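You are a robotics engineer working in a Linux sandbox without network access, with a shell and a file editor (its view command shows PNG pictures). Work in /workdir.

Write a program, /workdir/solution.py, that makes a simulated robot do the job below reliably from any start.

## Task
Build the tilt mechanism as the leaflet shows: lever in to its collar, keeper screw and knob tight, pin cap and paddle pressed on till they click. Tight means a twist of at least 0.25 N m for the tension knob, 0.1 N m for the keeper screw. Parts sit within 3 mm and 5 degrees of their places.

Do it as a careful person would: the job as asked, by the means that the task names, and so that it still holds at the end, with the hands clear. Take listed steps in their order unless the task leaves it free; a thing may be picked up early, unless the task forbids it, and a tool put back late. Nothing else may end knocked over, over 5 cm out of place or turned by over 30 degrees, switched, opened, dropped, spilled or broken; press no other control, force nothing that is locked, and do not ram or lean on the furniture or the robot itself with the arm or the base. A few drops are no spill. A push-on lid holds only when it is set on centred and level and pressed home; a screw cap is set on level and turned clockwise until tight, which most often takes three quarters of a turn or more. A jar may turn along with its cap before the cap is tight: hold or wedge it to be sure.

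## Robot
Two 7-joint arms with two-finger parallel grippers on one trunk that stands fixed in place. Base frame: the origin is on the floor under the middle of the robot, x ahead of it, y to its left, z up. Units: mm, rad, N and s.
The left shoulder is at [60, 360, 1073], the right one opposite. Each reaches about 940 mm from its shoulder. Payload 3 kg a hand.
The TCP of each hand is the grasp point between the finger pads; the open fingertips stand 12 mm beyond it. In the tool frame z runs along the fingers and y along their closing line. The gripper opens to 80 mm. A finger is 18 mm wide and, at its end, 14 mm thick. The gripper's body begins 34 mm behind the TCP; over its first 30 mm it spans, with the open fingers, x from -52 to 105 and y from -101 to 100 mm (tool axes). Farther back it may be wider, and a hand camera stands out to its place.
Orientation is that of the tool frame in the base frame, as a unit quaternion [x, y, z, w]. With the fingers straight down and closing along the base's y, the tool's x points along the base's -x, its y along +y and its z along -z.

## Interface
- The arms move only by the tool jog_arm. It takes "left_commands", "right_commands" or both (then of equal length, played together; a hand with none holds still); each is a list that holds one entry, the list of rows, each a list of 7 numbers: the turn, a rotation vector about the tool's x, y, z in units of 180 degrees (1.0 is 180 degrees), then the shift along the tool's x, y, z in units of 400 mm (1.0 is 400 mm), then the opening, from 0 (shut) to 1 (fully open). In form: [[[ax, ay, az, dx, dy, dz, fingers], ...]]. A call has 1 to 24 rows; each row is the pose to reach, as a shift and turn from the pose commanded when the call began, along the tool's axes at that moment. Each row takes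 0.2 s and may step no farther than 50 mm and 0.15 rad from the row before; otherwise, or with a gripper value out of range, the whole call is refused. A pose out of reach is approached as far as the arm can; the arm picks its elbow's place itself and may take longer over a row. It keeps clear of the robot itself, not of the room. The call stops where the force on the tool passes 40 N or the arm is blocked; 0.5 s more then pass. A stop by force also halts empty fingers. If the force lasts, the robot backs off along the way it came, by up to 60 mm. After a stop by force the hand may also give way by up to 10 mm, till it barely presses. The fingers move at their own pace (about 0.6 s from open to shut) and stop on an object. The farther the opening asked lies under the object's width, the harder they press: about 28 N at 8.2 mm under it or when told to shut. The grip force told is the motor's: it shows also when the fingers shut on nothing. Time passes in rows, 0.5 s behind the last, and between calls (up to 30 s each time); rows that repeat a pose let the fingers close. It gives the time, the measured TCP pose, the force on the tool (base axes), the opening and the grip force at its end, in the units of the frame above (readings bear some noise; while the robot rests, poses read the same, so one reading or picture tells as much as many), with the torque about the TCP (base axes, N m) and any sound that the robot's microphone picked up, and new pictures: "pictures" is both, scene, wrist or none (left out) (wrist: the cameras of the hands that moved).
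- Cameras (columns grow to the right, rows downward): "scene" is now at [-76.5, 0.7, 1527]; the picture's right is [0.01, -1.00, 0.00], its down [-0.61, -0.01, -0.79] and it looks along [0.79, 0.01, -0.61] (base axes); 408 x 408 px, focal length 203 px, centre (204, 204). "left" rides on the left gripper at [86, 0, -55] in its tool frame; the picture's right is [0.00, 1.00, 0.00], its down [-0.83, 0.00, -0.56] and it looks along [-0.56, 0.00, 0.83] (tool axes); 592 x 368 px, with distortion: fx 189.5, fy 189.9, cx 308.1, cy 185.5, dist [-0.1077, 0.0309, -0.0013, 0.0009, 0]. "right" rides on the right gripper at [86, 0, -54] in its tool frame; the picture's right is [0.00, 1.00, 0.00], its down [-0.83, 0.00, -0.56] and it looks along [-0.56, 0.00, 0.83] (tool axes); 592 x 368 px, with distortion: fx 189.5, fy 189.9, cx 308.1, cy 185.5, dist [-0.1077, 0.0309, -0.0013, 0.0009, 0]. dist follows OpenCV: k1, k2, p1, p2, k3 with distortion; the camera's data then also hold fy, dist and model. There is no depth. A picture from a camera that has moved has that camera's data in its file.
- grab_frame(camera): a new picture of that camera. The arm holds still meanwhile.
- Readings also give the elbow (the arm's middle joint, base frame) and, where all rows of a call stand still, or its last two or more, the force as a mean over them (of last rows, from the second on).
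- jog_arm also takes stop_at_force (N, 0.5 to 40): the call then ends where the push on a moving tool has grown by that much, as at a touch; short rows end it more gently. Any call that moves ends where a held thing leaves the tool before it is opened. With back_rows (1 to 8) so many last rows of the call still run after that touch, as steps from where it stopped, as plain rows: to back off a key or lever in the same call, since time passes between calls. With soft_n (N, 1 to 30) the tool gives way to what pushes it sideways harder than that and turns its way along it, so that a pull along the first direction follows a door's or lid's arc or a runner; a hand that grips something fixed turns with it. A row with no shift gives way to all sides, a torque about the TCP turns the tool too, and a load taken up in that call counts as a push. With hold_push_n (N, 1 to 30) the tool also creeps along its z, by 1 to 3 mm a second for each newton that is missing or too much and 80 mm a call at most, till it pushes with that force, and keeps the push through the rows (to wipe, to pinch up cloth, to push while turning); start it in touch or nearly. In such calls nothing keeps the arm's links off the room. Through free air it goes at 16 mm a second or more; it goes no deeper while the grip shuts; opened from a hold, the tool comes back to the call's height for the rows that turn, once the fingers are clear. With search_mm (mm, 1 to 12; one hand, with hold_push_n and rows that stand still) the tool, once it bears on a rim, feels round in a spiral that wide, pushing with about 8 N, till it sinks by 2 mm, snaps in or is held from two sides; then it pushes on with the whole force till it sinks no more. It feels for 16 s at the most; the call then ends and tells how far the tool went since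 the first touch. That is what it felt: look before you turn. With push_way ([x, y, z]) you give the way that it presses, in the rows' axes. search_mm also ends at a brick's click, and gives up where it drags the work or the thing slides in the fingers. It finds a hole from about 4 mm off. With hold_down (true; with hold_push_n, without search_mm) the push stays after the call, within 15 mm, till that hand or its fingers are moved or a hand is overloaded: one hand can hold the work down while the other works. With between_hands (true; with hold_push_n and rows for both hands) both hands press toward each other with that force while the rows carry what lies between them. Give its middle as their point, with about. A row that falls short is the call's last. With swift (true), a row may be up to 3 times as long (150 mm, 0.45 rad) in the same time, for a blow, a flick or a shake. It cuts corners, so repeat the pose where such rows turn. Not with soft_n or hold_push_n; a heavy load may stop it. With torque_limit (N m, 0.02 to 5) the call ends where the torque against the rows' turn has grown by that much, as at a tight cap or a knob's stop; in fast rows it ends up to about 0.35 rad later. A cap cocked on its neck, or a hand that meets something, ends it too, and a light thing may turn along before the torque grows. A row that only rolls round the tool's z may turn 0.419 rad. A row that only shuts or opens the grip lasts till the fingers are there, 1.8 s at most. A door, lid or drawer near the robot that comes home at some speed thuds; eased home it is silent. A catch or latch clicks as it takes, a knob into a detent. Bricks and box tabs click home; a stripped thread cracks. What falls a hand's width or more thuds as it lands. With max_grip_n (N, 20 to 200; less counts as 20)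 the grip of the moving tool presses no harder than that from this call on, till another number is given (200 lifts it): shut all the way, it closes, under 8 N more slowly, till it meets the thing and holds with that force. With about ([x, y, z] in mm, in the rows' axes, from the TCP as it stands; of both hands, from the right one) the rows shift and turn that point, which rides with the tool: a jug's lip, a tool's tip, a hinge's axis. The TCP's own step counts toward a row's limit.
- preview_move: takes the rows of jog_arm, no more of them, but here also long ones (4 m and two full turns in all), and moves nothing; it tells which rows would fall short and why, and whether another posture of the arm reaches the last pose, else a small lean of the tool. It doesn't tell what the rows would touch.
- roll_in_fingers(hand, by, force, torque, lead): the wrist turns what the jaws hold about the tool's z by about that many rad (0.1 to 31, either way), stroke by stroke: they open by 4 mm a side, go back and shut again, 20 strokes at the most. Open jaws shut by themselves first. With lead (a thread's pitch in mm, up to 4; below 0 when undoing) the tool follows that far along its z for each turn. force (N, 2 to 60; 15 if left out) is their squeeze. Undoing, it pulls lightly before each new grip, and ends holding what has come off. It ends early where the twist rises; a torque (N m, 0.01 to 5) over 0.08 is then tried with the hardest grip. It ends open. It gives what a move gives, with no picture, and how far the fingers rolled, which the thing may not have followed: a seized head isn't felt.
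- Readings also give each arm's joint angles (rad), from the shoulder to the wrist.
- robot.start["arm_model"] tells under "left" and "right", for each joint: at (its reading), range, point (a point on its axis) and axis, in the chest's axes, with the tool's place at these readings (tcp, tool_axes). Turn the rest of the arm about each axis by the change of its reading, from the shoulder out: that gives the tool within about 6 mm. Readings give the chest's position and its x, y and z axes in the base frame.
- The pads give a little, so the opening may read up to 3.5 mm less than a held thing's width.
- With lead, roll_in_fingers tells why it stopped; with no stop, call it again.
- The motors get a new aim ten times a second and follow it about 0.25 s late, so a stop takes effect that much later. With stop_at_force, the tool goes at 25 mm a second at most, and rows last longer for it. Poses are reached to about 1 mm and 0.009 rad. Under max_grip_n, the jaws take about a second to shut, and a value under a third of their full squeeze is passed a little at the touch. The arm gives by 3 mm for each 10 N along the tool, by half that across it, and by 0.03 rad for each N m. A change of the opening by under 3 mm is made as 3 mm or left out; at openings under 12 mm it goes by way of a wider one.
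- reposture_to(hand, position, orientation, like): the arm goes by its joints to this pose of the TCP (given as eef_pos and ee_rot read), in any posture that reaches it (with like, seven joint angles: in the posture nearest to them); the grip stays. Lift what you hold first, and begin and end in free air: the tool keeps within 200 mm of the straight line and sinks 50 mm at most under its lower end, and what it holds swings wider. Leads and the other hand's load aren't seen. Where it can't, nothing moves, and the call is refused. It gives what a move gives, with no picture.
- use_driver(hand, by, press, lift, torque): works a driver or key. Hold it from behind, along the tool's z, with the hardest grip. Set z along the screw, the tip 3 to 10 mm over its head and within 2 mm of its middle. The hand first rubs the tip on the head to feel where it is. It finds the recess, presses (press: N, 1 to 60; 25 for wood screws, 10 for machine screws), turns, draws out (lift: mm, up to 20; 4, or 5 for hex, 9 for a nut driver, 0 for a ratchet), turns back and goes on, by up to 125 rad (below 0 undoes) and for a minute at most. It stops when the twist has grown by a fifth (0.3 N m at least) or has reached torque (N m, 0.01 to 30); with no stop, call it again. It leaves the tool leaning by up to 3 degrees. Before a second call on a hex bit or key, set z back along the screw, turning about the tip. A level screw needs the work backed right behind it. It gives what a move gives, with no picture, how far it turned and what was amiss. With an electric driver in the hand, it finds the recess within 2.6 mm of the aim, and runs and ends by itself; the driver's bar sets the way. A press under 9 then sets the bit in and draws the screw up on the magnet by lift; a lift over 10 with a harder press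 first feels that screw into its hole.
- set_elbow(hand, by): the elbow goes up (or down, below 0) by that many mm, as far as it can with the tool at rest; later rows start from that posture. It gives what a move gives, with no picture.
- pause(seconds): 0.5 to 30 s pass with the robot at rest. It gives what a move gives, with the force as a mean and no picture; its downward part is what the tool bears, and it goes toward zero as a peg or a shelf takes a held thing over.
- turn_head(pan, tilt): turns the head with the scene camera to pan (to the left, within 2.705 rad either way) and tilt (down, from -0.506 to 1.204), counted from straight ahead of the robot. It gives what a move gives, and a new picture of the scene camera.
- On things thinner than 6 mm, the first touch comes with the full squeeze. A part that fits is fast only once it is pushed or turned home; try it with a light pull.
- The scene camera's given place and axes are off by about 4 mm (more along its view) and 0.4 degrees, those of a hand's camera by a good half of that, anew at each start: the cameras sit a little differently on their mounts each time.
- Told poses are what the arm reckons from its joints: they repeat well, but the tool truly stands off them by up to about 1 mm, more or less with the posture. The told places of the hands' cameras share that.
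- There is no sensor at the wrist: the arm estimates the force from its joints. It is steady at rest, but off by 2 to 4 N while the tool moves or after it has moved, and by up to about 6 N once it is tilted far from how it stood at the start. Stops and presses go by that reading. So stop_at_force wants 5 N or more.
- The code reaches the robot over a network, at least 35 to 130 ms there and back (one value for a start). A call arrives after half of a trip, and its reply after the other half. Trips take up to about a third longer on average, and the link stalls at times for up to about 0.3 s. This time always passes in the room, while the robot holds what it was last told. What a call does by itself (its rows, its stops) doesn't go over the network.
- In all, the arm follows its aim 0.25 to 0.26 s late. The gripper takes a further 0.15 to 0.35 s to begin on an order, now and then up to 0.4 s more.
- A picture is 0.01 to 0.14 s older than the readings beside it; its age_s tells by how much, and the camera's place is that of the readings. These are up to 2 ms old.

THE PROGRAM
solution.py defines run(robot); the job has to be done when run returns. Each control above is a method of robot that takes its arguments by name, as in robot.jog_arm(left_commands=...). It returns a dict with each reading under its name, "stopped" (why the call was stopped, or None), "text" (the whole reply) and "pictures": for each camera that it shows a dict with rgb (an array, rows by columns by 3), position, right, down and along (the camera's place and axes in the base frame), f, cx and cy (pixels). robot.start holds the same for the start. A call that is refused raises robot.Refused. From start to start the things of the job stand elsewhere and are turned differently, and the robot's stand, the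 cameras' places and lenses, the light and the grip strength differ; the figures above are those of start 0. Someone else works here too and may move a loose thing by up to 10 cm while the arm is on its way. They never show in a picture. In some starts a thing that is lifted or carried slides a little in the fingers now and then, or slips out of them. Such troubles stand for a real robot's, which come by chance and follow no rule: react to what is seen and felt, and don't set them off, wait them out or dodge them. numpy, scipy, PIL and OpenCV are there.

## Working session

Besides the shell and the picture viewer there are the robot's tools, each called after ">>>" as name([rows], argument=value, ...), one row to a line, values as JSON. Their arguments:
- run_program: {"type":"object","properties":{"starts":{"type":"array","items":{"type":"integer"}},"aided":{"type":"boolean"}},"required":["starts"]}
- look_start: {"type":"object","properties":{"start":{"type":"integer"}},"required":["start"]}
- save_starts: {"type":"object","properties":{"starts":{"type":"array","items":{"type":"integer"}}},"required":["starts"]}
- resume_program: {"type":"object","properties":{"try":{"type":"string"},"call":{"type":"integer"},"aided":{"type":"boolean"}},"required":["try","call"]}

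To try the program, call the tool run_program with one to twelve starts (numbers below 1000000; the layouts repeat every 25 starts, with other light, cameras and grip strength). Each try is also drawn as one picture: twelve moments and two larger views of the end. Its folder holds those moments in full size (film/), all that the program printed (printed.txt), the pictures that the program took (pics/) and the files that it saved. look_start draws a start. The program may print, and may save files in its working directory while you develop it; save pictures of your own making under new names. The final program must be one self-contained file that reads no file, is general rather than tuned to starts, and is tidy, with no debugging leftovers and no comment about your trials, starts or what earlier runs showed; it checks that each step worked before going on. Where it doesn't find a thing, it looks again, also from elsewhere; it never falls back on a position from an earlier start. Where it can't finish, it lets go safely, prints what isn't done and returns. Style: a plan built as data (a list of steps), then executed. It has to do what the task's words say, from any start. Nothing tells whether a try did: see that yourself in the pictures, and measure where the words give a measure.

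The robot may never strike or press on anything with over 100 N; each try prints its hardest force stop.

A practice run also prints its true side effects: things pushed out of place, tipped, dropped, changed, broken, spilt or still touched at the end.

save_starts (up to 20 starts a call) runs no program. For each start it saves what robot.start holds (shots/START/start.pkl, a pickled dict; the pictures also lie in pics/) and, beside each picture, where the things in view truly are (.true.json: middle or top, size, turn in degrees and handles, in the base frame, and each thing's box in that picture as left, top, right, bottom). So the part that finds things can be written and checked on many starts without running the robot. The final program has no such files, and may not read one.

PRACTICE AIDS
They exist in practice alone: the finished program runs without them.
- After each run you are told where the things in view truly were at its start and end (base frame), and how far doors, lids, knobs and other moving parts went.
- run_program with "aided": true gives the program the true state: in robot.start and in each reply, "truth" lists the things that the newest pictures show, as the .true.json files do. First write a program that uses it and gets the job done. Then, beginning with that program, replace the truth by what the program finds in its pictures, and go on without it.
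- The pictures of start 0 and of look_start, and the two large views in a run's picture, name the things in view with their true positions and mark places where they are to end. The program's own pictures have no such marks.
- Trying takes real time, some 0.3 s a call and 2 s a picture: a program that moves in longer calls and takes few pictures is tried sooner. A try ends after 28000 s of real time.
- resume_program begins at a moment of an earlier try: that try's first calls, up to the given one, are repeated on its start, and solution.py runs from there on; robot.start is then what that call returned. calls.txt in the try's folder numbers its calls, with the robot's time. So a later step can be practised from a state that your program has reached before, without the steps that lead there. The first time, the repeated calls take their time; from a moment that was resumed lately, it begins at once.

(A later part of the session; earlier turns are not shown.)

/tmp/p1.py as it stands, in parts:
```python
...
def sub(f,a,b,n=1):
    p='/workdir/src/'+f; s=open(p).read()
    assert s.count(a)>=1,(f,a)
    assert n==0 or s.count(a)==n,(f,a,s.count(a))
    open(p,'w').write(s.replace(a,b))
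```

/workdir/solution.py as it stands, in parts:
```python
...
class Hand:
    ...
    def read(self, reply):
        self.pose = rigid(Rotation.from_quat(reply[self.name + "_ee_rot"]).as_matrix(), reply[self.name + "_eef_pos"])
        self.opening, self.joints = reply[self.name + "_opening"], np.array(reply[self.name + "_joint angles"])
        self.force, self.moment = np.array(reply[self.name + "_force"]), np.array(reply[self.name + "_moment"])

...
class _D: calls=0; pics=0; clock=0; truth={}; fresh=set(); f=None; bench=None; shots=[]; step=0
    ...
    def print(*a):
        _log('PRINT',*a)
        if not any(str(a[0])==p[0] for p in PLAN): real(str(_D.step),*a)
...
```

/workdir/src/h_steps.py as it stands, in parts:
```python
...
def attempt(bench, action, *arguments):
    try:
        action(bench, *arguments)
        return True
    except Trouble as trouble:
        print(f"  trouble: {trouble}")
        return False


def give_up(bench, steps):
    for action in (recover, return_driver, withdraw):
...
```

```bash
cd /workdir && cat src/d_hand.py src/e_bench.py
```

```text
# ---------------------------------------------------------------- arms

class Arm:
    """The kinematics of one arm, for many postures at once."""

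    def __init__(self, model, chest):
        self.at, self.limits = np.array(model["at"]), np.array(model["range"])
        self.limits[3, 0] = max(self.limits[3, 0], 0.5)
        self.axes, self.points = unit(model["axis"]) @ chest[:3, :3].T, apply(chest, model["point"])
        self.tool = chest @ rigid(np.transpose(model["tool_axes"]), model["tcp"])
        self.cross = np.array([np.cross(np.eye(3), axis) for axis in self.axes])

    def forward(self, joints):
        """The tool's poses, and the joints' axes and points."""
        n = len(joints)
        rotation, origin = np.tile(np.eye(3), (n, 1, 1)), np.zeros((n, 3))
        axes, points = np.zeros((n, 7, 3)), np.zeros((n, 7, 3))
        for j, k in enumerate(self.cross):
            t = (joints[:, j] - self.at[j])[:, None, None]
            axes[:, j], points[:, j] = rotation @ self.axes[j], rotation @ self.points[j] + origin
            rotation = rotation @ (np.eye(3) + np.sin(t) * k + (1 - np.cos(t)) * (k @ k))
            origin = points[:, j] - rotation @ self.points[j]
        poses = np.tile(np.eye(4), (n, 1, 1))
        poses[:, :3, :3], poses[:, :3, 3] = rotation, origin
        return poses @ self.tool, axes, points

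    def solve(self, goals, seeds, rounds=30):
        """Joint angles for the goals, found from the seeds, and whether each goal is reached."""
        joints = np.array(np.broadcast_to(seeds, (len(goals), 7)), float)
        low, high = self.limits[:, 0] + 0.04, self.limits[:, 1] - 0.04
        for _ in range(rounds):
            poses, axes, points = self.forward(joints)
            error = np.c_[(goals[:, :3, 3] - poses[:, :3, 3]) / 300,
                          np.radians(rotvec(goals[:, :3, :3] @ poses[:, :3, :3].transpose(0, 2, 1)))]
            if norm(error).max() < 1e-3:
                break
            jacobian = np.concatenate([np.cross(axes, poses[:, None, :3, 3] - points) / 300, axes], 2).transpose(0, 2, 1)
            ease = np.tile([1, 1, 0.35, 1, 1, 1, 1], (len(goals), 1))
            for _ in range(2):
                eased = (jacobian * ease[:, None]).transpose(0, 2, 1)
                step = (eased @ np.linalg.solve(jacobian @ eased + 1e-3 * np.eye(6), error[..., None]))[..., 0]
                ease = ease * ~(((joints <= low) & (step < 0)) | ((joints >= high) & (step > 0)))
            step *= np.minimum(1, 0.4 / np.maximum(np.abs(step).max(1), 1e-9))[:, None]
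            joints = np.clip(joints + step, low, high)
        return joints, norm(error) < 4e-3

    def links(self, joints):
        """Points along the forearm and the wrist of each posture; the arm is about 60 mm thick around them."""
        points = self.forward(joints)[2]
        return np.stack([points[:, 3] + share * (points[:, 4] - points[:, 3]) for share in np.linspace(0.2, 1, 7)], 1)

    def awkward(self, joints):
        room = np.minimum(joints - self.limits[:, 0], self.limits[:, 1] - joints)
        cost = (np.maximum(1 - room / 0.45, 0) ** 2).sum(1) * 4 + np.maximum(np.abs(joints[:, 2]) - 0.3, 0) * 2
        return cost + 0.1 * np.abs(joints[:, 6]) + 0.2 * np.abs(joints[:, 4]) + 0.4 * np.maximum(1.4 - joints[:, 3], 0)

    def strain(self, goals):
        """For each goal how awkward its easiest posture is (infinite if there is none), and that posture."""
        goals = np.array(goals)
        seeds = [(0.2, 0.4, 0.1, 1.6, 0, 1.1, roll) for roll in (0.4, -2.2)]
        joints, reached = self.solve(np.concatenate([goals] * len(seeds)), np.repeat(seeds, len(goals), 0))
        cost = np.where(reached, self.awkward(joints), np.inf).reshape(len(seeds), -1)
        return cost.min(0), joints.reshape(len(seeds), -1, 7)[cost.argmin(0), np.arange(len(goals))]


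class Hand:
    """One arm's gripper and camera, and the plain motions."""

    shapes = {}

    def __init__(self, robot, name):
        self.robot, self.name, self.side = robot, name, 1 if name == "left" else -1
        chest = rigid(np.transpose(robot.start["chest axes"]), robot.start["chest position"])
        self.arm = Arm(robot.start["arm_model"][name], chest)
        self.mount, self.wood = np.zeros(6), np.array([185.0, 157, 117])
        self.other = None
        self.held = self.move = self.grip = None  # the part in the fingers, the move planned for it, and the grip as measured
        self.lost = False  # whether the robot has told of a loss since the fingers last moved
        self.sounds, self.barred = [], []  # barred: poses that the hand failed to get to
        self.read(robot.start)
        self.aim, self.asked = self.pose, min(self.opening, 80)  # what the robot was last told
        self.doubt = np.zeros(2)  # the variance of the aim's place and turn, in units of that of one reading
        self.lens = inv(self.pose) @ camera_pose(robot.start["pictures"][name])

    def read(self, reply):
        self.pose = rigid(Rotation.from_quat(reply[self.name + "_ee_rot"]).as_matrix(), reply[self.name + "_eef_pos"])
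        self.opening, self.joints = reply[self.name + "_opening"], np.array(reply[self.name + "_joint angles"])
        self.force, self.moment = np.array(reply[self.name + "_force"]), np.array(reply[self.name + "_moment"])

    def call(self, control, **arguments):
        try:
            reply = getattr(self.robot, control)(**arguments)
        except self.robot.Refused as refusal:
            raise Trouble(f"the robot refused a call: {refusal}") from refusal
        self.read(reply)
        self.other.read(reply)
        self.lost |= "left the tool" in (reply["stopped"] or "")
        self.sounds += [line for line in reply["text"].splitlines() if line.startswith("heard")]
        return reply

    def work(self, control, **arguments):
        """Calls one of the controls that move the hand by themselves."""
        reply = self.call(control, hand=self.name, **arguments)
        self.aim, self.doubt = self.pose, np.ones(2)
        return reply

    @property
    def drift(self):
        """How far the upper arm has wandered round its own axis."""
        return abs(self.joints[2])

    def reposture(self, goal):
        self.work("reposture_to", position=goal[:3, 3].tolist(), like=self.arm.strain([goal])[1][0].tolist(),
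                  orientation=Rotation.from_matrix(goal[:3, :3]).as_quat().tolist())

    def shape(self, opening=None):
        key = int(round(self.opening if opening is None else opening))
        if key not in self.shapes:
            self.shapes[key] = gripper_shape(key)
            self.shapes[key].front = copy.copy(self.shapes[key])
            self.shapes[key].front.solids = self.shapes[key].solids[:5]
        return self.shapes[key]

    def look(self):
        picture = self.robot.grab_frame(camera=self.name)["pictures"][self.name]
        self.pose = camera_pose(picture) @ inv(self.lens)
        return Shot(picture, self)

    def rows(self, poses, openings=None, partner=None, **options):
        """Runs through the poses, one a row, till they are done or a call is stopped. partner: the other hand's."""
        jobs = [(self, poses, openings or [self.asked] * len(poses))]
        jobs += [(self.other, partner, [self.other.asked] * len(poses))] if partner else []
        for first in range(0, len(poses), 24):
            commands, last = {}, min(first + 24, len(poses)) - 1
            for hand, goals, widths in jobs:
                steps = [inv(hand.aim) @ goal for goal in goals[first:last + 1]]
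                rows = [[*(rotvec(step) / 180), *(step[:3, 3] / 400), np.clip(width / 80, 0, 1)]
                        for step, width in zip(steps, widths[first:])]
                commands[hand.name + "_commands"] = [np.array(rows).tolist()]
            reply = self.call("jog_arm", **commands, **options)
            row = re.search(r"row (\d+)", reply["stopped"] or "")
            for hand, goals, widths in jobs:
                hand.asked = widths[last]
                hand.track([hand.aim, *goals[first:last + 1]][:int(row[1]) + 1 if row else None], reply["stopped"])
            if reply["stopped"] or self.short_of(poses[last]):
                break
        return reply

    def track(self, poses, stopped):
        """Rows count from the commanded pose, which is not told: reckons it from the rows run and the readings."""
        a, b = poses[-2:]
        way, moved = b[:3, 3] - a[:3, 3], apart(poses[0], b)
        self.aim = blend(a, b, np.clip((self.pose - a)[:3, 3] @ way / (way @ way + 0.01), -3, 1)) if stopped else b
        self.doubt += (bool(stopped) + self.doubt[1] * (moved / 100) ** 2 + 0.02, 0.002)
        askew = norm(rotvec(inv(self.aim) @ self.pose)) > 1.5 + 3 * norm(self.moment)
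        if askew or self.short_of(self.aim) or "now the measured one" in (stopped or ""):
            self.aim, self.doubt = self.pose, np.ones(2)
        elif moved > 2 and norm(self.force) < 4.5:
            gain = self.doubt / (self.doubt + 1)
            place = blend(self.aim, self.pose, gain[0])[:3, 3]
            self.aim, self.doubt = blend(self.aim, self.pose, gain[1]), self.doubt * (1 - gain)
            self.aim[:3, 3] = place

    def route(self, goals, step=40, degrees=7.5, start=None):
        """Rows along straight lines through the goals."""
        poses, last = [], self.aim if start is None else start
        for goal in goals:
            n = max(norm(goal[:3, 3] - last[:3, 3]) / step, norm(rotvec(inv(last) @ goal)) / degrees) - 1e-6
            poses += [blend(last, goal, share) for share in np.linspace(0, 1, int(np.ceil(n)) + 1)[1:]]
            last = goal
        return poses

    def sweep(self, start, goal, joints):
        """Rows along a straight line, the wrist rolling the way that its joints allow; the last joints, or None."""
        leaning = swing(start[:3, 2], goal[:3, 2])
        lean, roll = rotvec(leaning), heading(inv(leaning @ start) @ goal)
        rolls = np.array([roll, roll - 360 * np.sign(roll)])

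        def between(roll, share):
            pose = turn(lean, norm(lean) * share) @ start @ turn(Z, roll * share)
            pose[:3, 3] = start[:3, 3] + share * (goal[:3, 3] - start[:3, 3])
            return pose

        cost, misses = np.abs(rolls) / 360, np.zeros(2)
        for share in np.linspace(0, 1, 9):
            joints, reached = self.arm.solve(np.array([between(r, share) for r in rolls]), joints, 14)
            cost, misses = cost + self.arm.awkward(joints) * (1 if share == 1 else 0.3), misses + ~reached
        best = (cost + 20 * misses).argmin()
        n = int(max(norm(goal[:3, 3] - start[:3, 3]) / 30, (norm(lean) + abs(rolls[best])) / 8)) + 1
        return [between(rolls[best], share) for share in np.linspace(0, 1, n + 1)[1:]], None if misses[best] else joints[best]

    def line(self, *goals, step=40, rest=0, **options):
        return self.rows(self.route(goals, step) + [goals[-1]] * rest or [goals[-1]], **options)

    def miss(self, goal):
        return apart(self.pose, goal)

    def failures(self, goal):
        return sum(apart(goal, pose) < 10 for pose in self.barred)

    def short_of(self, goal):
        """Whether the tool is farther from the goal than the arm's give explains."""
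        return self.miss(goal) > 5 + 0.5 * norm(self.force)

    def feel(self, *goals, force=6, step=2):
        """Goes slowly through the goals; tells whether a touch or a loss stopped it."""
        return bool(self.line(*goals, step=step, stop_at_force=force)["stopped"])

    def rise(self, height):
        """Lifts the tool after a downward push, under which the arm has given."""
        self.aim = shift(0, 0, (self.pose - self.aim)[2, 3] - 0.3 * self.force[2]) @ self.aim
        self.line(shift(0, 0, height + 0.3 * self.force[2]) @ self.aim, step=4)

    def fingers(self, opening):
        if abs(min(opening, 80) - self.asked) > 0.5:
            self.rows([self.aim] * 3, [min(opening, 80)] * 3)
            self.lost = False

    def bears(self, grip):
        """Whether the load is still there, with the opening that the grip should have."""
        return not self.lost and max(grip.width - grip.doubt - 4.5, 0.8) < self.opening < grip.width + 3

    def pinches(self):
        """Whether anything at all is left between the fingers once they have come to rest."""
        self.rows([self.aim] * 6)
        return self.bears(self.grip) or self.opening > self.grip.squeeze + 2.5


# ---------------------------------------------------------------- the bench: where things are, and the ways between them

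class Bench:
    """What is known of the table, and motions that keep clear of it."""

    def __init__(self, robot):
        self.hands = self.left, self.right = Hand(robot, "left"), Hand(robot, "right")
        self.left.other, self.right.other = self.right, self.left
        self.poses = {}  # the board and the loose things
        self.mounted = {}  # the parts on the plate, in its frame
        self.missing = {}  # where parts that are being looked for were last; the hands still keep clear of there
        self.rivals = {}  # other places at which the survey saw something like a part
        self.vain = {name: [] for name in PARTS}  # the points at which a part seemed to be but was not to be had
        self.watcher = None  # the hand that last measured the plate
        self.homes = {}  # where things lay before they were first taken
        self.screw_tight = False

    @property
    def board(self):
        return self.poses["board"]

    def hand_for(self, name):
        if name == DRIVER and name in self.poses and self.middle(name)[1] > self.board[1, 3] + 60:
            return self.left
        return getattr(self, PARTS[name].hand)

    def pose(self, name):
        for hand in self.hands:
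            if hand.held == name:
                return hand.pose @ inv(hand.grip.pose)
        return self.poses["plate"] @ self.mounted[name] if name in self.mounted else self.poses[name]

    def middle(self, name):
        return apply(self.pose(name), SHAPES[name].middle)

    def seat(self, name):
        if name == "paddle":
            return self.pose("lever") @ inv(SEATS["lever"]) @ SEATS[name]
        return self.poses["plate"] @ SEATS[name]

    def things(self, *but):
        names = [*self.poses, *self.mounted, *(hand.held for hand in self.hands if hand.held)]
        return [(SHAPES[name], self.pose(name)) for name in names if name not in but]

    def points(self, *but):
        ghosts = [(SHAPES[name], pose) for name, pose in self.missing.items()]
        return np.vstack([apply(pose, shape.cloud) for shape, pose in self.things(*but) + ghosts])

    def cloud(self, hand, *but):
        """Points on everything that the hand must not meet."""
        other = hand.other
        arm = other.arm.links(other.joints[None])[0][:, None] + 75 * unit(np.indices((3, 3, 3)).reshape(3, -1).T - 1)
        return np.vstack([self.points(hand.held, *but), apply(other.pose, other.shape().cloud), arm.reshape(-1, 3)])

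    def headroom(self, shape, pose):
        corners = apply(pose, shape.corners)
        return (corners[:, 2] - floor(self.board, corners, 1.5)).min()

    def room(self, hand, tool, cloud):
        """The room around a hand and its load."""
        bodies = [(hand.shape(), tool)] + ([(SHAPES[hand.held], tool @ inv(hand.grip.pose))] if hand.held else [])
        return min(min(gap(*body, cloud), self.headroom(*body)) for body in bodies)

    def rate(self, hand, ways, opening, cloud, costs=0, tight=1.0):
        """The index and the cost of the best of several ways, each a list of poses of the tool."""
        shape, best, least = hand.shape(min(opening, 80)), None, np.inf
        costs = np.zeros(len(ways)) + costs
        open_ways = [i for i, way in enumerate(ways) if all(self.headroom(shape, tool) > 0.3 for tool in way)]
        if not open_ways:
            return best, least
        strain, joints = hand.arm.strain([ways[i][end] for end in (0, -1) for i in open_ways])
        costs = costs[open_ways] + strain.reshape(2, -1).max(0)
        costs += [3 * sum(map(hand.failures, ways[i])) for i in open_ways]
        links = hand.arm.links(joints[:len(open_ways)])
        for k in np.argsort(costs):
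            if costs[k] - 0.3 >= least:
                break
            over = links[k][links[k][:, 0] > 460]
            if (over[:, 2] < BOARD + 75).any() or norm(cloud[::3, None] - links[k][-3:]).min() < 75:
                continue
            gaps = []
            for tool in ways[open_ways[k]]:
                gaps.append(gap(shape, tool, cloud))
                if gaps[-1] < tight:
                    break
            cost = costs[k] + 4 / (min(gaps) + 1) - 0.01 * np.mean(gaps) if min(gaps) >= tight else np.inf
            if cost < least:
                best, least = open_ways[k], cost
        return best, least

    def path(self, hand, start, goal, joints, cloud):
        """Rows that rise as far as is needed to pass over things, and the last joints; None if there is no way."""
        ends = [(pose[:3, 3], self.room(hand, pose, cloud) - 1.5) for pose in (start, goal)]
        wanted = lambda pose: min(20, *(room + 0.1 * norm(pose[:3, 3] - end) for end, room in ends))
        needed = lambda pose: min(6, *(room + 0.03 * norm(pose[:3, 3] - end) - 1 for end, room in ends))
        raised = lambda pose, z: shift(0, 0, max(z - pose[2, 3], 0)) @ pose
        least = min(start[2, 3], goal[2, 3])
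        if not hand.held and norm(goal[:2, 3] - start[:2, 3]) > 60:
            least = max(least, OVERHEAD + 15)
        best, most = None, -np.inf
        for back, z in itertools.product((0, 60), least + np.arange(0, 330, 22)):
            away, near = start @ shift(0, 0, -back), goal @ shift(0, 0, -back)
            across, last = hand.sweep(raised(away, z), raised(near, z), joints)
            if last is None:
                continue
            poses = hand.route([away, raised(away, z)], 20, start=start) + across + hand.route([near, goal], 20, start=across[-1])
            spare = np.inf
            for pose in poses:
                room = self.room(hand, pose, cloud)
                spare = min(spare, room - wanted(pose)) if room >= needed(pose) else -np.inf
                if spare <= most + 1:
                    break
            else:
                best, most = (poses, last), spare
            if most >= -1:
                break
        return best

    def follow(self, hand, poses, cloud):
        """Runs through rows: quickly in the open, and slowly and by feel where they near something."""
        low = lambda pose: apply(pose, hand.shape().corners)[:, 2].min() < OVERHEAD
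        rooms = [self.room(hand, pose, cloud) for pose in [hand.aim, *poses]]
        close = [min(before, after) < 18 or (low(b) and b[2, 3] < a[2, 3] - 1)
                 for before, after, a, b in zip(rooms, rooms[1:], [hand.aim, *poses], poses)]
        for careful, run in itertools.groupby(zip(close, poses), key=lambda pair: pair[0]):
            rows = [pose for _, pose in run]
            reply = hand.rows(rows, **({"stop_at_force": min(11 + 0.7 * norm(hand.force), 26)} if careful else {}))
            if reply["stopped"] or hand.short_of(rows[-1]):
                hand.barred.append(poses[-1])
                raise Trouble(f"the {hand.name} hand did not get through: {reply['stopped'] or 'out of reach'}")

    def journey(self, hand, goal, cloud):
        """The rows to the goal, if need be by way of a step aside or of an easy posture."""
        direct = self.path(hand, hand.aim, goal, hand.joints, cloud)
        if direct:
            return direct[0]
        easy = [shift(620, self.board[1, 3] + 260 * hand.side, 1000) @ turn(Z, roll) @ DOWN for roll in (0, 90, -90)]
        for via in [shift(step) @ hand.aim for step in (-100 * X, 100 * Z)] + easy:
            first = self.path(hand, hand.aim, via, hand.joints, cloud)
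            second = first and self.path(hand, via, goal, first[1], cloud)
            if second:
                return first[0] + second[0]
        hand.barred.append(goal)
        raise Trouble(f"the {hand.name} hand has no free way")

    def travel(self, hand, goal, opening=None):
        """Goes to the goal and ends there with the given opening."""
        if hand.drift > 1.3 and not hand.held:
            self.park(hand)
        opening, cloud = hand.asked if opening is None else opening, self.cloud(hand)
        hand.fingers(min(hand.asked, opening))
        self.follow(hand, self.journey(hand, goal, cloud), cloud)
        hand.fingers(opening)

    def park(self, hand):
        """Takes a hand out of the way; one that holds the screwdriver stays over the table."""
        goal = shift(720, self.board[1, 3] + 400 * hand.side, 1030) @ DOWN if hand.held else parked(hand)
        if hand.held in (None, DRIVER) and hand.miss(goal) > 20:
            cloud = self.cloud(hand)
            self.follow(hand, self.journey(hand, goal, cloud), cloud)
        if hand.drift > 0.45 and not hand.held:
            hand.reposture(goal)

    def unwind(self, hand):
        """Gets an arm out of a posture from which it finds no way: straight up, then by its joints to where it parks."""
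        height = self.points(hand.held, "surroundings")[:, 2].max() + 170
        hand.feel(shift(0, 0, max(height - hand.aim[2, 3], 0)) @ hand.aim, force=12, step=5)
        if hand.pose[2, 3] > height - 30:
            hand.reposture(shift(250 * bool(hand.held), 0, max(height - parked(hand)[2, 3], 0)) @ parked(hand))


OVERHEAD = BOARD + 86  # no loose thing reaches above this


def parked(hand):
    return shift(470, 420 * hand.side, 1040) @ DOWN


def gap(shape, pose, cloud):
    """The room between a shape and the cloud, up to 40 mm."""
    near = apply(inv(pose), cloud)
    near = near[((near > shape.corners.min(0) - 40) & (near < shape.corners.max(0) + 40)).all(1)]
    return min(shape.distance(near).min(), 40) if len(near) else 40
```

```bash
cd /workdir && cat src/g_moves.py; sed -n 228,290p src/c_camera2.py
```

```text
# ---------------------------------------------------------------- choosing grips, picking up and setting down

@dataclass(eq=False)
class Place:
    """Where a part is taken or let go."""
    pose: np.ndarray
    shifts: np.ndarray  # from that pose to where the part comes from, in the base frame
    play: float  # how much wider than the part the fingers stand
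    leans: tuple = (0,)  # how far the part may lean when it is let go, as shares of the angle at which it would fall over
    scoops: list = field(default_factory=list)  # further grips for the part as it lies here
    rated: dict = field(default_factory=dict)


@dataclass
class Move:
    cost: float
    hand: Hand
    name: str
    grip: Grip
    source: np.ndarray  # the part's pose, turned as the grip wants it
    target: Place


def on_floor(pose):
    return Place(pose, np.outer((0, 20, 50), Z), 12)


def in_seat(bench, name):
    seat, way = bench.seat(name), np.array(PARTS[name].way, float)
    return Place(seat, np.linspace(way[-1], way[0], 3) @ seat[:3, :3].T, 8)


def slid(tool, step):
    """The tool moved by as much of the step as lets the open fingers slide past what is between them."""
    return shift(step - tool[:3, 1] * (tool[:3, 1] @ step)) @ tool


def leaning(name, pose, grip, share):
    """The part tipped so that the hand stands more upright, by a share of the angle at which it would fall over."""
    corners, middle = apply(pose, SHAPES[name].corners), apply(pose, SHAPES[name].middle)
    side, feet = unit((pose @ grip.pose)[:3, 2] * (1, 1, 0) + 1e-6 * X), corners[corners[:, 2] < corners[:, 2].min() + 1]
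    edge = feet[(feet @ side).argmax()]
    degrees = share * np.clip(np.degrees(np.arctan2((edge - middle) @ side, middle[2] - edge[2])), 0, 56)
    return grounded(name, about(pose, edge, turn(np.cross(Z, side), degrees)), edge[2] + 0.22 * degrees)


def access(bench, hand, name, grip, place, cloud):
    """The cost of having a part in the grip at the place, and its pose there with the best of its turns."""
    if (hand, grip) not in place.rated:
        turned = [place.pose @ spin for spin in PARTS[name].turns]
        for share in place.leans:
            poses = [leaning(name, pose, grip, share) if share else pose for pose in turned]
            ways = [[slid(pose @ grip.pose, step) for step in place.shifts] for pose in poses]
            ways = [[way[0], way[0] @ shift(0, 0, -40), *way[1:]] for way in ways]
            slant = [grip.rough * 2 * (1 + way[0][2, 2] + 2 * abs(way[0][2, 1])) for way in ways]
            best, cost = bench.rate(hand, ways, grip.width + min(place.play, grip.play), cloud, slant)
            place.rated[hand, grip] = cost + 4 * share, None if best is None else poses[best]
            if best is not None:
                break
    return place.rated[hand, grip]


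def from_above(name, grip, place):
    """Whether the hand would come anywhere near from above."""
    return ((place.pose[2, :3] @ PARTS[name].turns[:, :3, :3]) @ grip.pose[:3, 2]).min() < 0.8 * place.leans[-1] - 0.2


def transfer(bench, hands, name, source, target, rough, cloud):
    """The cheapest move of a part from one place to another, or None."""
    best, same_side_up = None, (source.pose[2, :3] @ PARTS[name].turns[:, :3, :3] @ target.pose[2, :3]).max() > 0.6
    for grip, hand in itertools.product(sorted(PARTS[name].grips + source.scoops * int(same_side_up), key=lambda g: g.cost), hands):
        if best and best.cost < grip.cost + 1.5:
            break
        if grip.hand not in (None, hand.name):
            continue
        if grip.rough and not (rough and from_above(name, grip, source) and from_above(name, grip, target)):
            continue
        cost = grip.cost
        for place in sorted((source, target), key=lambda p: -len(p.rated)):
            cost += access(bench, hand, name, grip, place, cloud)[0] if cost < np.inf else 0
        if cost < (best.cost if best else np.inf):
            best = Move(cost, hand, name, grip, source.rated[hand, grip][1], target)
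    return best


def scoops(bench, name, cloud):
    """Rough grips on a small part from whichever side has room; it may turn as the fingers close."""
    pose, shape, hand, found = bench.poses[name], SHAPES[name], bench.left, []
    corners, cloud = apply(pose, shape.corners), cloud[norm(cloud - pose[:3, 3]) < 330]
    centre = (corners.min(0) + corners.max(0)) / 2
    for yaw, pitch, x in itertools.product(range(0, 360, 15), (0, -15, 15, -30, 30, -45), (0, 4, -4, 7, -7)):
        tool = turn(Z, yaw) @ turn(Y, pitch) @ DOWN
        across = (corners - centre) @ tool[:3, 1]
        width = np.ptp(across)
        tool = shift(centre) @ tool @ shift(x, (across.min() + across.max()) / 2, -9.6)
        rise = max(1 - bench.headroom(hand.shape(width + 8), tool), 0)
        tool = shift(0, 0, rise) @ tool
        room = min(gap(hand.shape(width + 8), shift(0, 0, up) @ tool, cloud) for up in (0, 20))
        if rise < 0.15 * np.ptp(corners[:, 2]) and room > 1 and hand.shape(width + 8).distance(apply(inv(tool), corners)).min() > 1:
            cost = 2 + abs(pitch) / 15 + abs(x) / 4 + 2 * width / shape.size.min() + 4 / (room + 1)
            found.append(Grip(inv(pose) @ tool, width, cost, True, width - shape.size.min() / 2, 8 + 4 * (room > 4)))
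    return sorted(found, key=lambda grip: grip.cost)[:80]


def free_spots(bench, name):
    """Spots that are free and away from the work; roomy, near ones on the side of the part's hand come first."""
    spots = apply(bench.board, list(itertools.product(range(-150, 61, 10), range(-550, 551, 10), [0])))
    spots[:, 2] = floor(bench.board, spots)
    radius = np.ptp(apply(resting(name, *PARTS[name].rests[0]), SHAPES[name].corners), axis=0)[:2].min() / 2
    room = np.minimum(cKDTree(bench.points(name)[:, :2]).query(spots[:, :2])[0], np.abs(beyond(bench.board, spots)) + 15) - radius
    across = np.maximum(-bench.hand_for(name).side * spots[:, 1] + spots[:, 0] - 760, 0)
    merit = np.minimum(room, 70) - 0.08 * norm(spots - bench.middle(name)) - 0.5 * across
    merit[(room < 24) | (norm(spots - (bench.board @ WORK)[:3, 3]) < 190 + radius)] = -np.inf
    for _ in range(6):
        if merit.max() > -np.inf:
            spot = spots[merit.argmax()]
            merit[norm(spots - spot) < 60] = -np.inf
            yield spot


def free_poses(bench, name, spot, rests):
    """The poses in which a part can lie at the spot."""
    shape, cloud = SHAPES[name], bench.points(name)
    for rest in rests:
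        for yaw in range(0, 1 if PARTS[name].spin < 180 and abs(rest[0]) == 90 else 360, 30):
            pose = shift(spot) @ turn(Z, yaw) @ resting(name, *rest)
            if gap(shape, pose, cloud) > 15 and np.ptp(floor(bench.board, apply(pose, shape.corners), -4)) == 0:
                yield pose


def routes(bench, name, source, onward, poses, cloud):
    """Yields the cheapest first move of the routes that stop over at one, two, three of the poses; None where there is none."""
    own, stations, goals, rough = bench.hand_for(name), [on_floor(pose) for pose in poses], [(onward, 0)], False
    while True:
        reached = {}
        for station, (goal, rest) in itertools.product(stations, goals):
            move = station not in reached and transfer(bench, [own], name, station, goal or station, rough, cloud)
            if move:
                reached[station] = move.cost + rest
        goals = [(replace(station, leans=(0, 0.5, 0.8), rated={}), rest) for station, rest in sorted(reached.items(), key=lambda r: r[1])]
        moves = ((transfer(bench, [own, own.other], name, source, goal, True, cloud), rest) for goal, rest in goals)
        moves = itertools.islice((replace(move, cost=move.cost + rest) for move, rest in moves if move), 6)
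        yield min(moves, key=lambda move: move.cost, default=None)
        stations, rough = [station for station in stations if station not in reached], True


def stopover(bench, name, onward, cloud):
    """The first of the fewest moves after which a part's own hand can take it to the onward place; or None."""
    source = replace(on_floor(bench.poses[name]), scoops=scoops(bench, name, cloud) if name in PEBBLES else [])
    for place, hands, rough in [(source, bench.hands, True)] + [(onward, [bench.hand_for(name)], False)] * bool(onward):
        if not transfer(bench, hands, name, place, place, rough, cloud):
            return None
    proper, others = ([routes(bench, name, source, onward, free_poses(bench, name, spot, rests), cloud) for spot in free_spots(bench, name)]
                      for rests in (PARTS[name].rests[:1], PARTS[name].rests))
    return next(filter(None, map(next, proper + others[:3] * 3)), None)


def pick(bench, move):
    """Looks once more from right above, takes the part and lifts it."""
    hand, name, grip = move.hand, move.name, move.grip
    bench.park(hand.other)
    bench.travel(hand, slid(move.source @ grip.pose, 50 * Z), grip.width + grip.play)
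    found = Evidence([hand.look()], bench.board, bench.things(name)).refit(name, move.source)
    if found.support < 0.1:
        hand.barred.append(move.source @ grip.pose)
        bench.vain[name].append(bench.middle(name))
        raise Trouble(f"the {name} is no longer where it was")
    bench.poses[name], tool = found.pose, found.pose @ grip.pose
    bench.homes.setdefault(name, found.pose)
    hand.feel(slid(tool, 40 * Z), slid(tool, 8 * Z), step=5)
    hand.feel(tool)
    arrived = norm(hand.pose[:3, 3] - tool[:3, 3]) < 2.5
    if arrived:
        hand.fingers(grip.squeeze)
    if not (arrived and hand.bears(grip)):
        hand.barred.append(tool)
        hand.fingers(grip.width + grip.play)
        hand.feel(slid(hand.aim, 50 * Z), force=12, step=5)
        raise Trouble(f"the {hand.name} hand did not get hold of the {name}")
    x, _, z = (inv(tool) @ hand.pose)[:3, 3]
    hand.held, hand.move, hand.grip = name, replace(move, source=found.pose), replace(grip, pose=grip.pose @ shift(x, 0, z))
    del bench.poses[name]
    hand.line(shift(0, 0, 25) @ hand.aim, step=6)
    if not hand.bears(grip):
        raise Trouble(f"the {name} did not stay in the {hand.name} hand")


def approach(bench, hand, place):
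    """Carries the load to where its way into the place begins; returns the turn that it has there."""
    cost, pose = access(bench, hand, hand.held, hand.move.grip, replace(place, rated={}), bench.cloud(hand))
    if cost == np.inf:
        raise Trouble(f"there is no room to place the {hand.held}")
    bench.travel(hand, shift(place.shifts[-1]) @ pose @ hand.grip.pose)
    return inv(place.pose) @ pose


def let_go(hand):
    hand.fingers(hand.grip.width + min(hand.grip.play, 8))
    hand.held = hand.grip = None
    hand.feel(hand.aim @ shift(0, 0, -45), force=12, step=5)


def set_down(bench, hand, place):
    name = hand.held
    spin = approach(bench, hand, replace(place, shifts=place.shifts[:2]))
    check_load(bench, hand, hand.look())
    hand.feel(shift(0, 0, -4) @ place.pose @ spin @ hand.grip.pose, force=10 if name == "plate" else 5)
    bench.poses[name] = place.pose
    let_go(hand)


def movable(bench, *but):
    return [name for name in ("stop", "housing", "cap", "spring", "sleeve", "knob", "keeper", "screw", "paddle")
            if name in bench.poses and name not in but]


def direct_move(bench, name, target, hands, gone=()):
    """The move that takes a part straight to the target if the things named in gone were away, or None."""
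    return transfer(bench, hands, name, on_floor(bench.poses[name]), replace(target, rated={}), False, bench.points(name, *gone))


def next_move(bench, name, target, hands, gone=()):
    """The move that takes a part to the target, else one that brings it to a better place first; or None."""
    loose = bench.points(name, "plate", "board", *bench.mounted, *gone)
    if target and min(gap(SHAPES[name], shift(step) @ target.pose, loose) for step in target.shifts) < 2:
        return None
    direct = target and direct_move(bench, name, target, hands, gone)
    leans = PARTS[name].rests[0] == UPRIGHT and 6 < angle(bench.poses[name][:3, 2], Z) < 45
    if direct and not leans and direct.hand.failures(direct.source @ direct.grip.pose) < 2:
        return direct
    return stopover(bench, name, target and replace(target, rated={}), bench.points(name, *gone)) or direct


def in_the_way(bench, name, target, hands, waiting, planner):
    """The part without which, and without the nearer ones, the planner finds a move; or None."""
    ends = [bench.middle(name)] + ([target.pose[:3, 3]] if target else [])
    others = sorted(movable(bench, name, *waiting), key=lambda other: norm(bench.middle(other) - ends).min())[:4]
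    if planner is next_move and "gas lift" in set(bench.poses) - {name, *waiting}:  # last, as it may roll outside its cradle
        others.append("gas lift")
    return next((other for i, other in enumerate(others) if planner(bench, name, target, hands, others[:i + 1])), None)


def fetch(bench, name, target=None, waiting=()):
    """Takes a part in a grip that suits the target or, without one, some free place; returns the move.

    Where no grip does, the part or its neighbours are moved first.
    """
    for _ in range(6):
        locate(bench, name)
        hands = bench.hands if name == "plate" else [bench.hand_for(name)]
        move, blocker = next_move(bench, name, target, hands), None
        if not move or (target and move.grip.cost >= AWKWARD):
            blocker = in_the_way(bench, name, target, hands, waiting, direct_move if move else next_move)
        if blocker and (not move or next_move(bench, blocker, None, ())):
            set_aside(bench, blocker, (name, *waiting))
            continue
        if not move:
            break
        pick(bench, move)
        if not target or move.target.pose is target.pose:
            return move
        set_down(bench, move.hand, move.target)
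    bench.vain[name].append(bench.middle(name))
    raise Trouble(f"there is no way to take the {name}")


def set_aside(bench, name, waiting=()):
    move = fetch(bench, name, waiting=waiting)
    set_down(bench, move.hand, move.target)
        spread = np.r_[2 + shape.size / 12, [min(400 / shape.size.max(), 12)] * 3]
        for i in range(rounds):
            centre = best.pose @ shift(shape.middle)
            start = centre @ twist(chance.normal(0, spread) * (chance.random(6) < 0.45) * (i > 0)) @ inv(centre) @ best.pose
            found = self.weigh(name, fit(shape, start, self.shots, (4, 4, 4, 8, 8, 8), blockers=self.blockers))
            best = ranked([best, self.judged(name, replace(found, support=FREELY * found.support))])[0]
        return best

    def scrutinise(self, name, pose, guess):
        """The best fit of a part that was at the pose and may now lie in any way near the guess."""
        centre, radius = apply(guess, SHAPES[name].middle), 20 + 0.6 * SHAPES[name].size.max()
        fits = ranked([self.examine(name, pose)] + self.search(name, centre, radius))
        if head_down(name, fits[0].pose):
            starts = itertools.islice((start for start in self.tumbled(name, centre, radius) if start[2, 2] > -0.2), 5)
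            others = [self.loosen(name, start, 25) for start in starts]
            fits = ranked(fits + [replace(found, support=1.25 * found.support) for found in others if found.pose[2, 2] > -0.2])
        if name in ("screw", "plate"):
            return fits[0]
        fits = ranked(self.judged(name, found) for found in fits)
        if fits[0].support < 0.48:
            poses = [guess, *itertools.islice(self.tumbled(name, centre, radius), 6)]
            fits = ranked(fits[:2] + [self.loosen(name, start, 6) for start in poses])
        if 0.05 < fits[0].support < 0.42:
            fits = ranked(fits + [self.loosen(name, found.pose, 50) for found in fits[:3]])
        return fits[0]

    def ground(self, xy):
        """The points on the table, the board or the plate's deck at these places."""
        points = np.dstack([xy, floor(self.board, np.dstack([xy, xy[..., :1]]))])
        for pose in (pose for shape, pose in self.blockers if shape is SHAPES["plate"]):
            inside = lambda z: SHAPES["plate"].distance(apply(inv(pose), points + z * Z).reshape(-1, 3)).reshape(xy.shape[:2]) < 0
            points[..., 2] += 18 * inside(9) + 2.8 * inside(19.4)
        return points

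    def search(self, name, centre, radius):
        """The best places of a part within the radius of the centre, best first; a fallen part needs more support."""
        part, (x, y) = PARTS[name], self.board[:2, 3]
        low, high = np.maximum(centre[:2] - radius, (x - 225, y - 580)), np.minimum(centre[:2] + radius, (x + 195, y + 800))
        ground = self.ground(cells(np.minimum(low, high - 20), np.maximum(high, low + 20)))
        fits = [] if part.cradle is None else [self.examine(name, self.board @ part.cradle)]
        if not fits or fits[0].support < 0.4:
            for rest in part.rests:
                fallen = rest != part.rests[0] and name != "screw"
                if not fallen or max(found.support for found in fits) < 0.33:
                    poses = self.candidates(name, resting(name, *rest), ground, 12 if name == "screw" else 6)
                    for found in [self.examine(name, pose) for pose in poses]:
                        found.support *= (0.75 if fallen else 1) * (0.5 if self.overlap(name, found.pose) > 3.5 else 1)
                        fits.append(found)
        return ranked(fits)


def ranked(fits):
    return sorted(fits, key=lambda found: -found.support)


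def find_ring(shot, face, bright, dark):
    """Looks on a face, within 3 mm of its origin, for a bright and a dark circle of these radii: the contrast and the centre."""
    spots = np.moveaxis(np.mgrid[-3:3.1:0.25, -3:3.1:0.25, :1], 0, -1).reshape(-1, 1, 3)
    circle = np.array([turn(Z, degrees)[:3, 0] for degrees in range(0, 360, 15)])
    tones = [shot.sample(shot.tone, shot.project(apply(face, spots + radius * circle))) for radius in (bright, dark)]
    contrast = np.sort(tones[0] - tones[1])[:, :len(circle) // 2].mean(1)
    return contrast.max(), spots[contrast.argmax(), 0]
```

```bash
cd /workdir && python3 - <<'E'
exec(open('/tmp/p1.py').read())
sub('h_steps.py','''    except Trouble as trouble:
        print(f"  trouble: {trouble}")
        return False
''','''    except Trouble as trouble:
        print(f"  trouble: {trouble}")
    except (ValueError, LookupError) as error:  # a reckoning that fails must not leave a load in the air
        print(f"  trouble: {error!r}")
    return False
''')
E
sh dev/build.sh; python3 -m pyflakes solution.py 2>&1 | head; python3 - <<'E'
import re,ast,collections
s=open('/workdir/solution.py').read()
t=ast.parse(s)
names=[]
for n in ast.walk(t):
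    if isinstance(n,(ast.FunctionDef,ast.ClassDef)): names.append(n.name)
top=[x.id for n in t.body if isinstance(n,ast.Assign) for tg in n.targets for x in ast.walk(tg) if isinstance(x,ast.Name) and isinstance(x.ctx,ast.Store)]+[n.name for n in t.body if isinstance(n,(ast.FunctionDef,ast.ClassDef))]
print('dups',[k for k,v in collections.Counter(top).items() if v>1])
print('unused',[n for n in set(names+top) if len(re.findall(r'\b'+n+r'\b',s))<2])
print(max(map(len,s.splitlines())),len(s.splitlines()))
E
rm -rf src_065; cp -r src src_065
```

```text
python3.13: No module named pyflakes
dups []
unused []
160 2480
```

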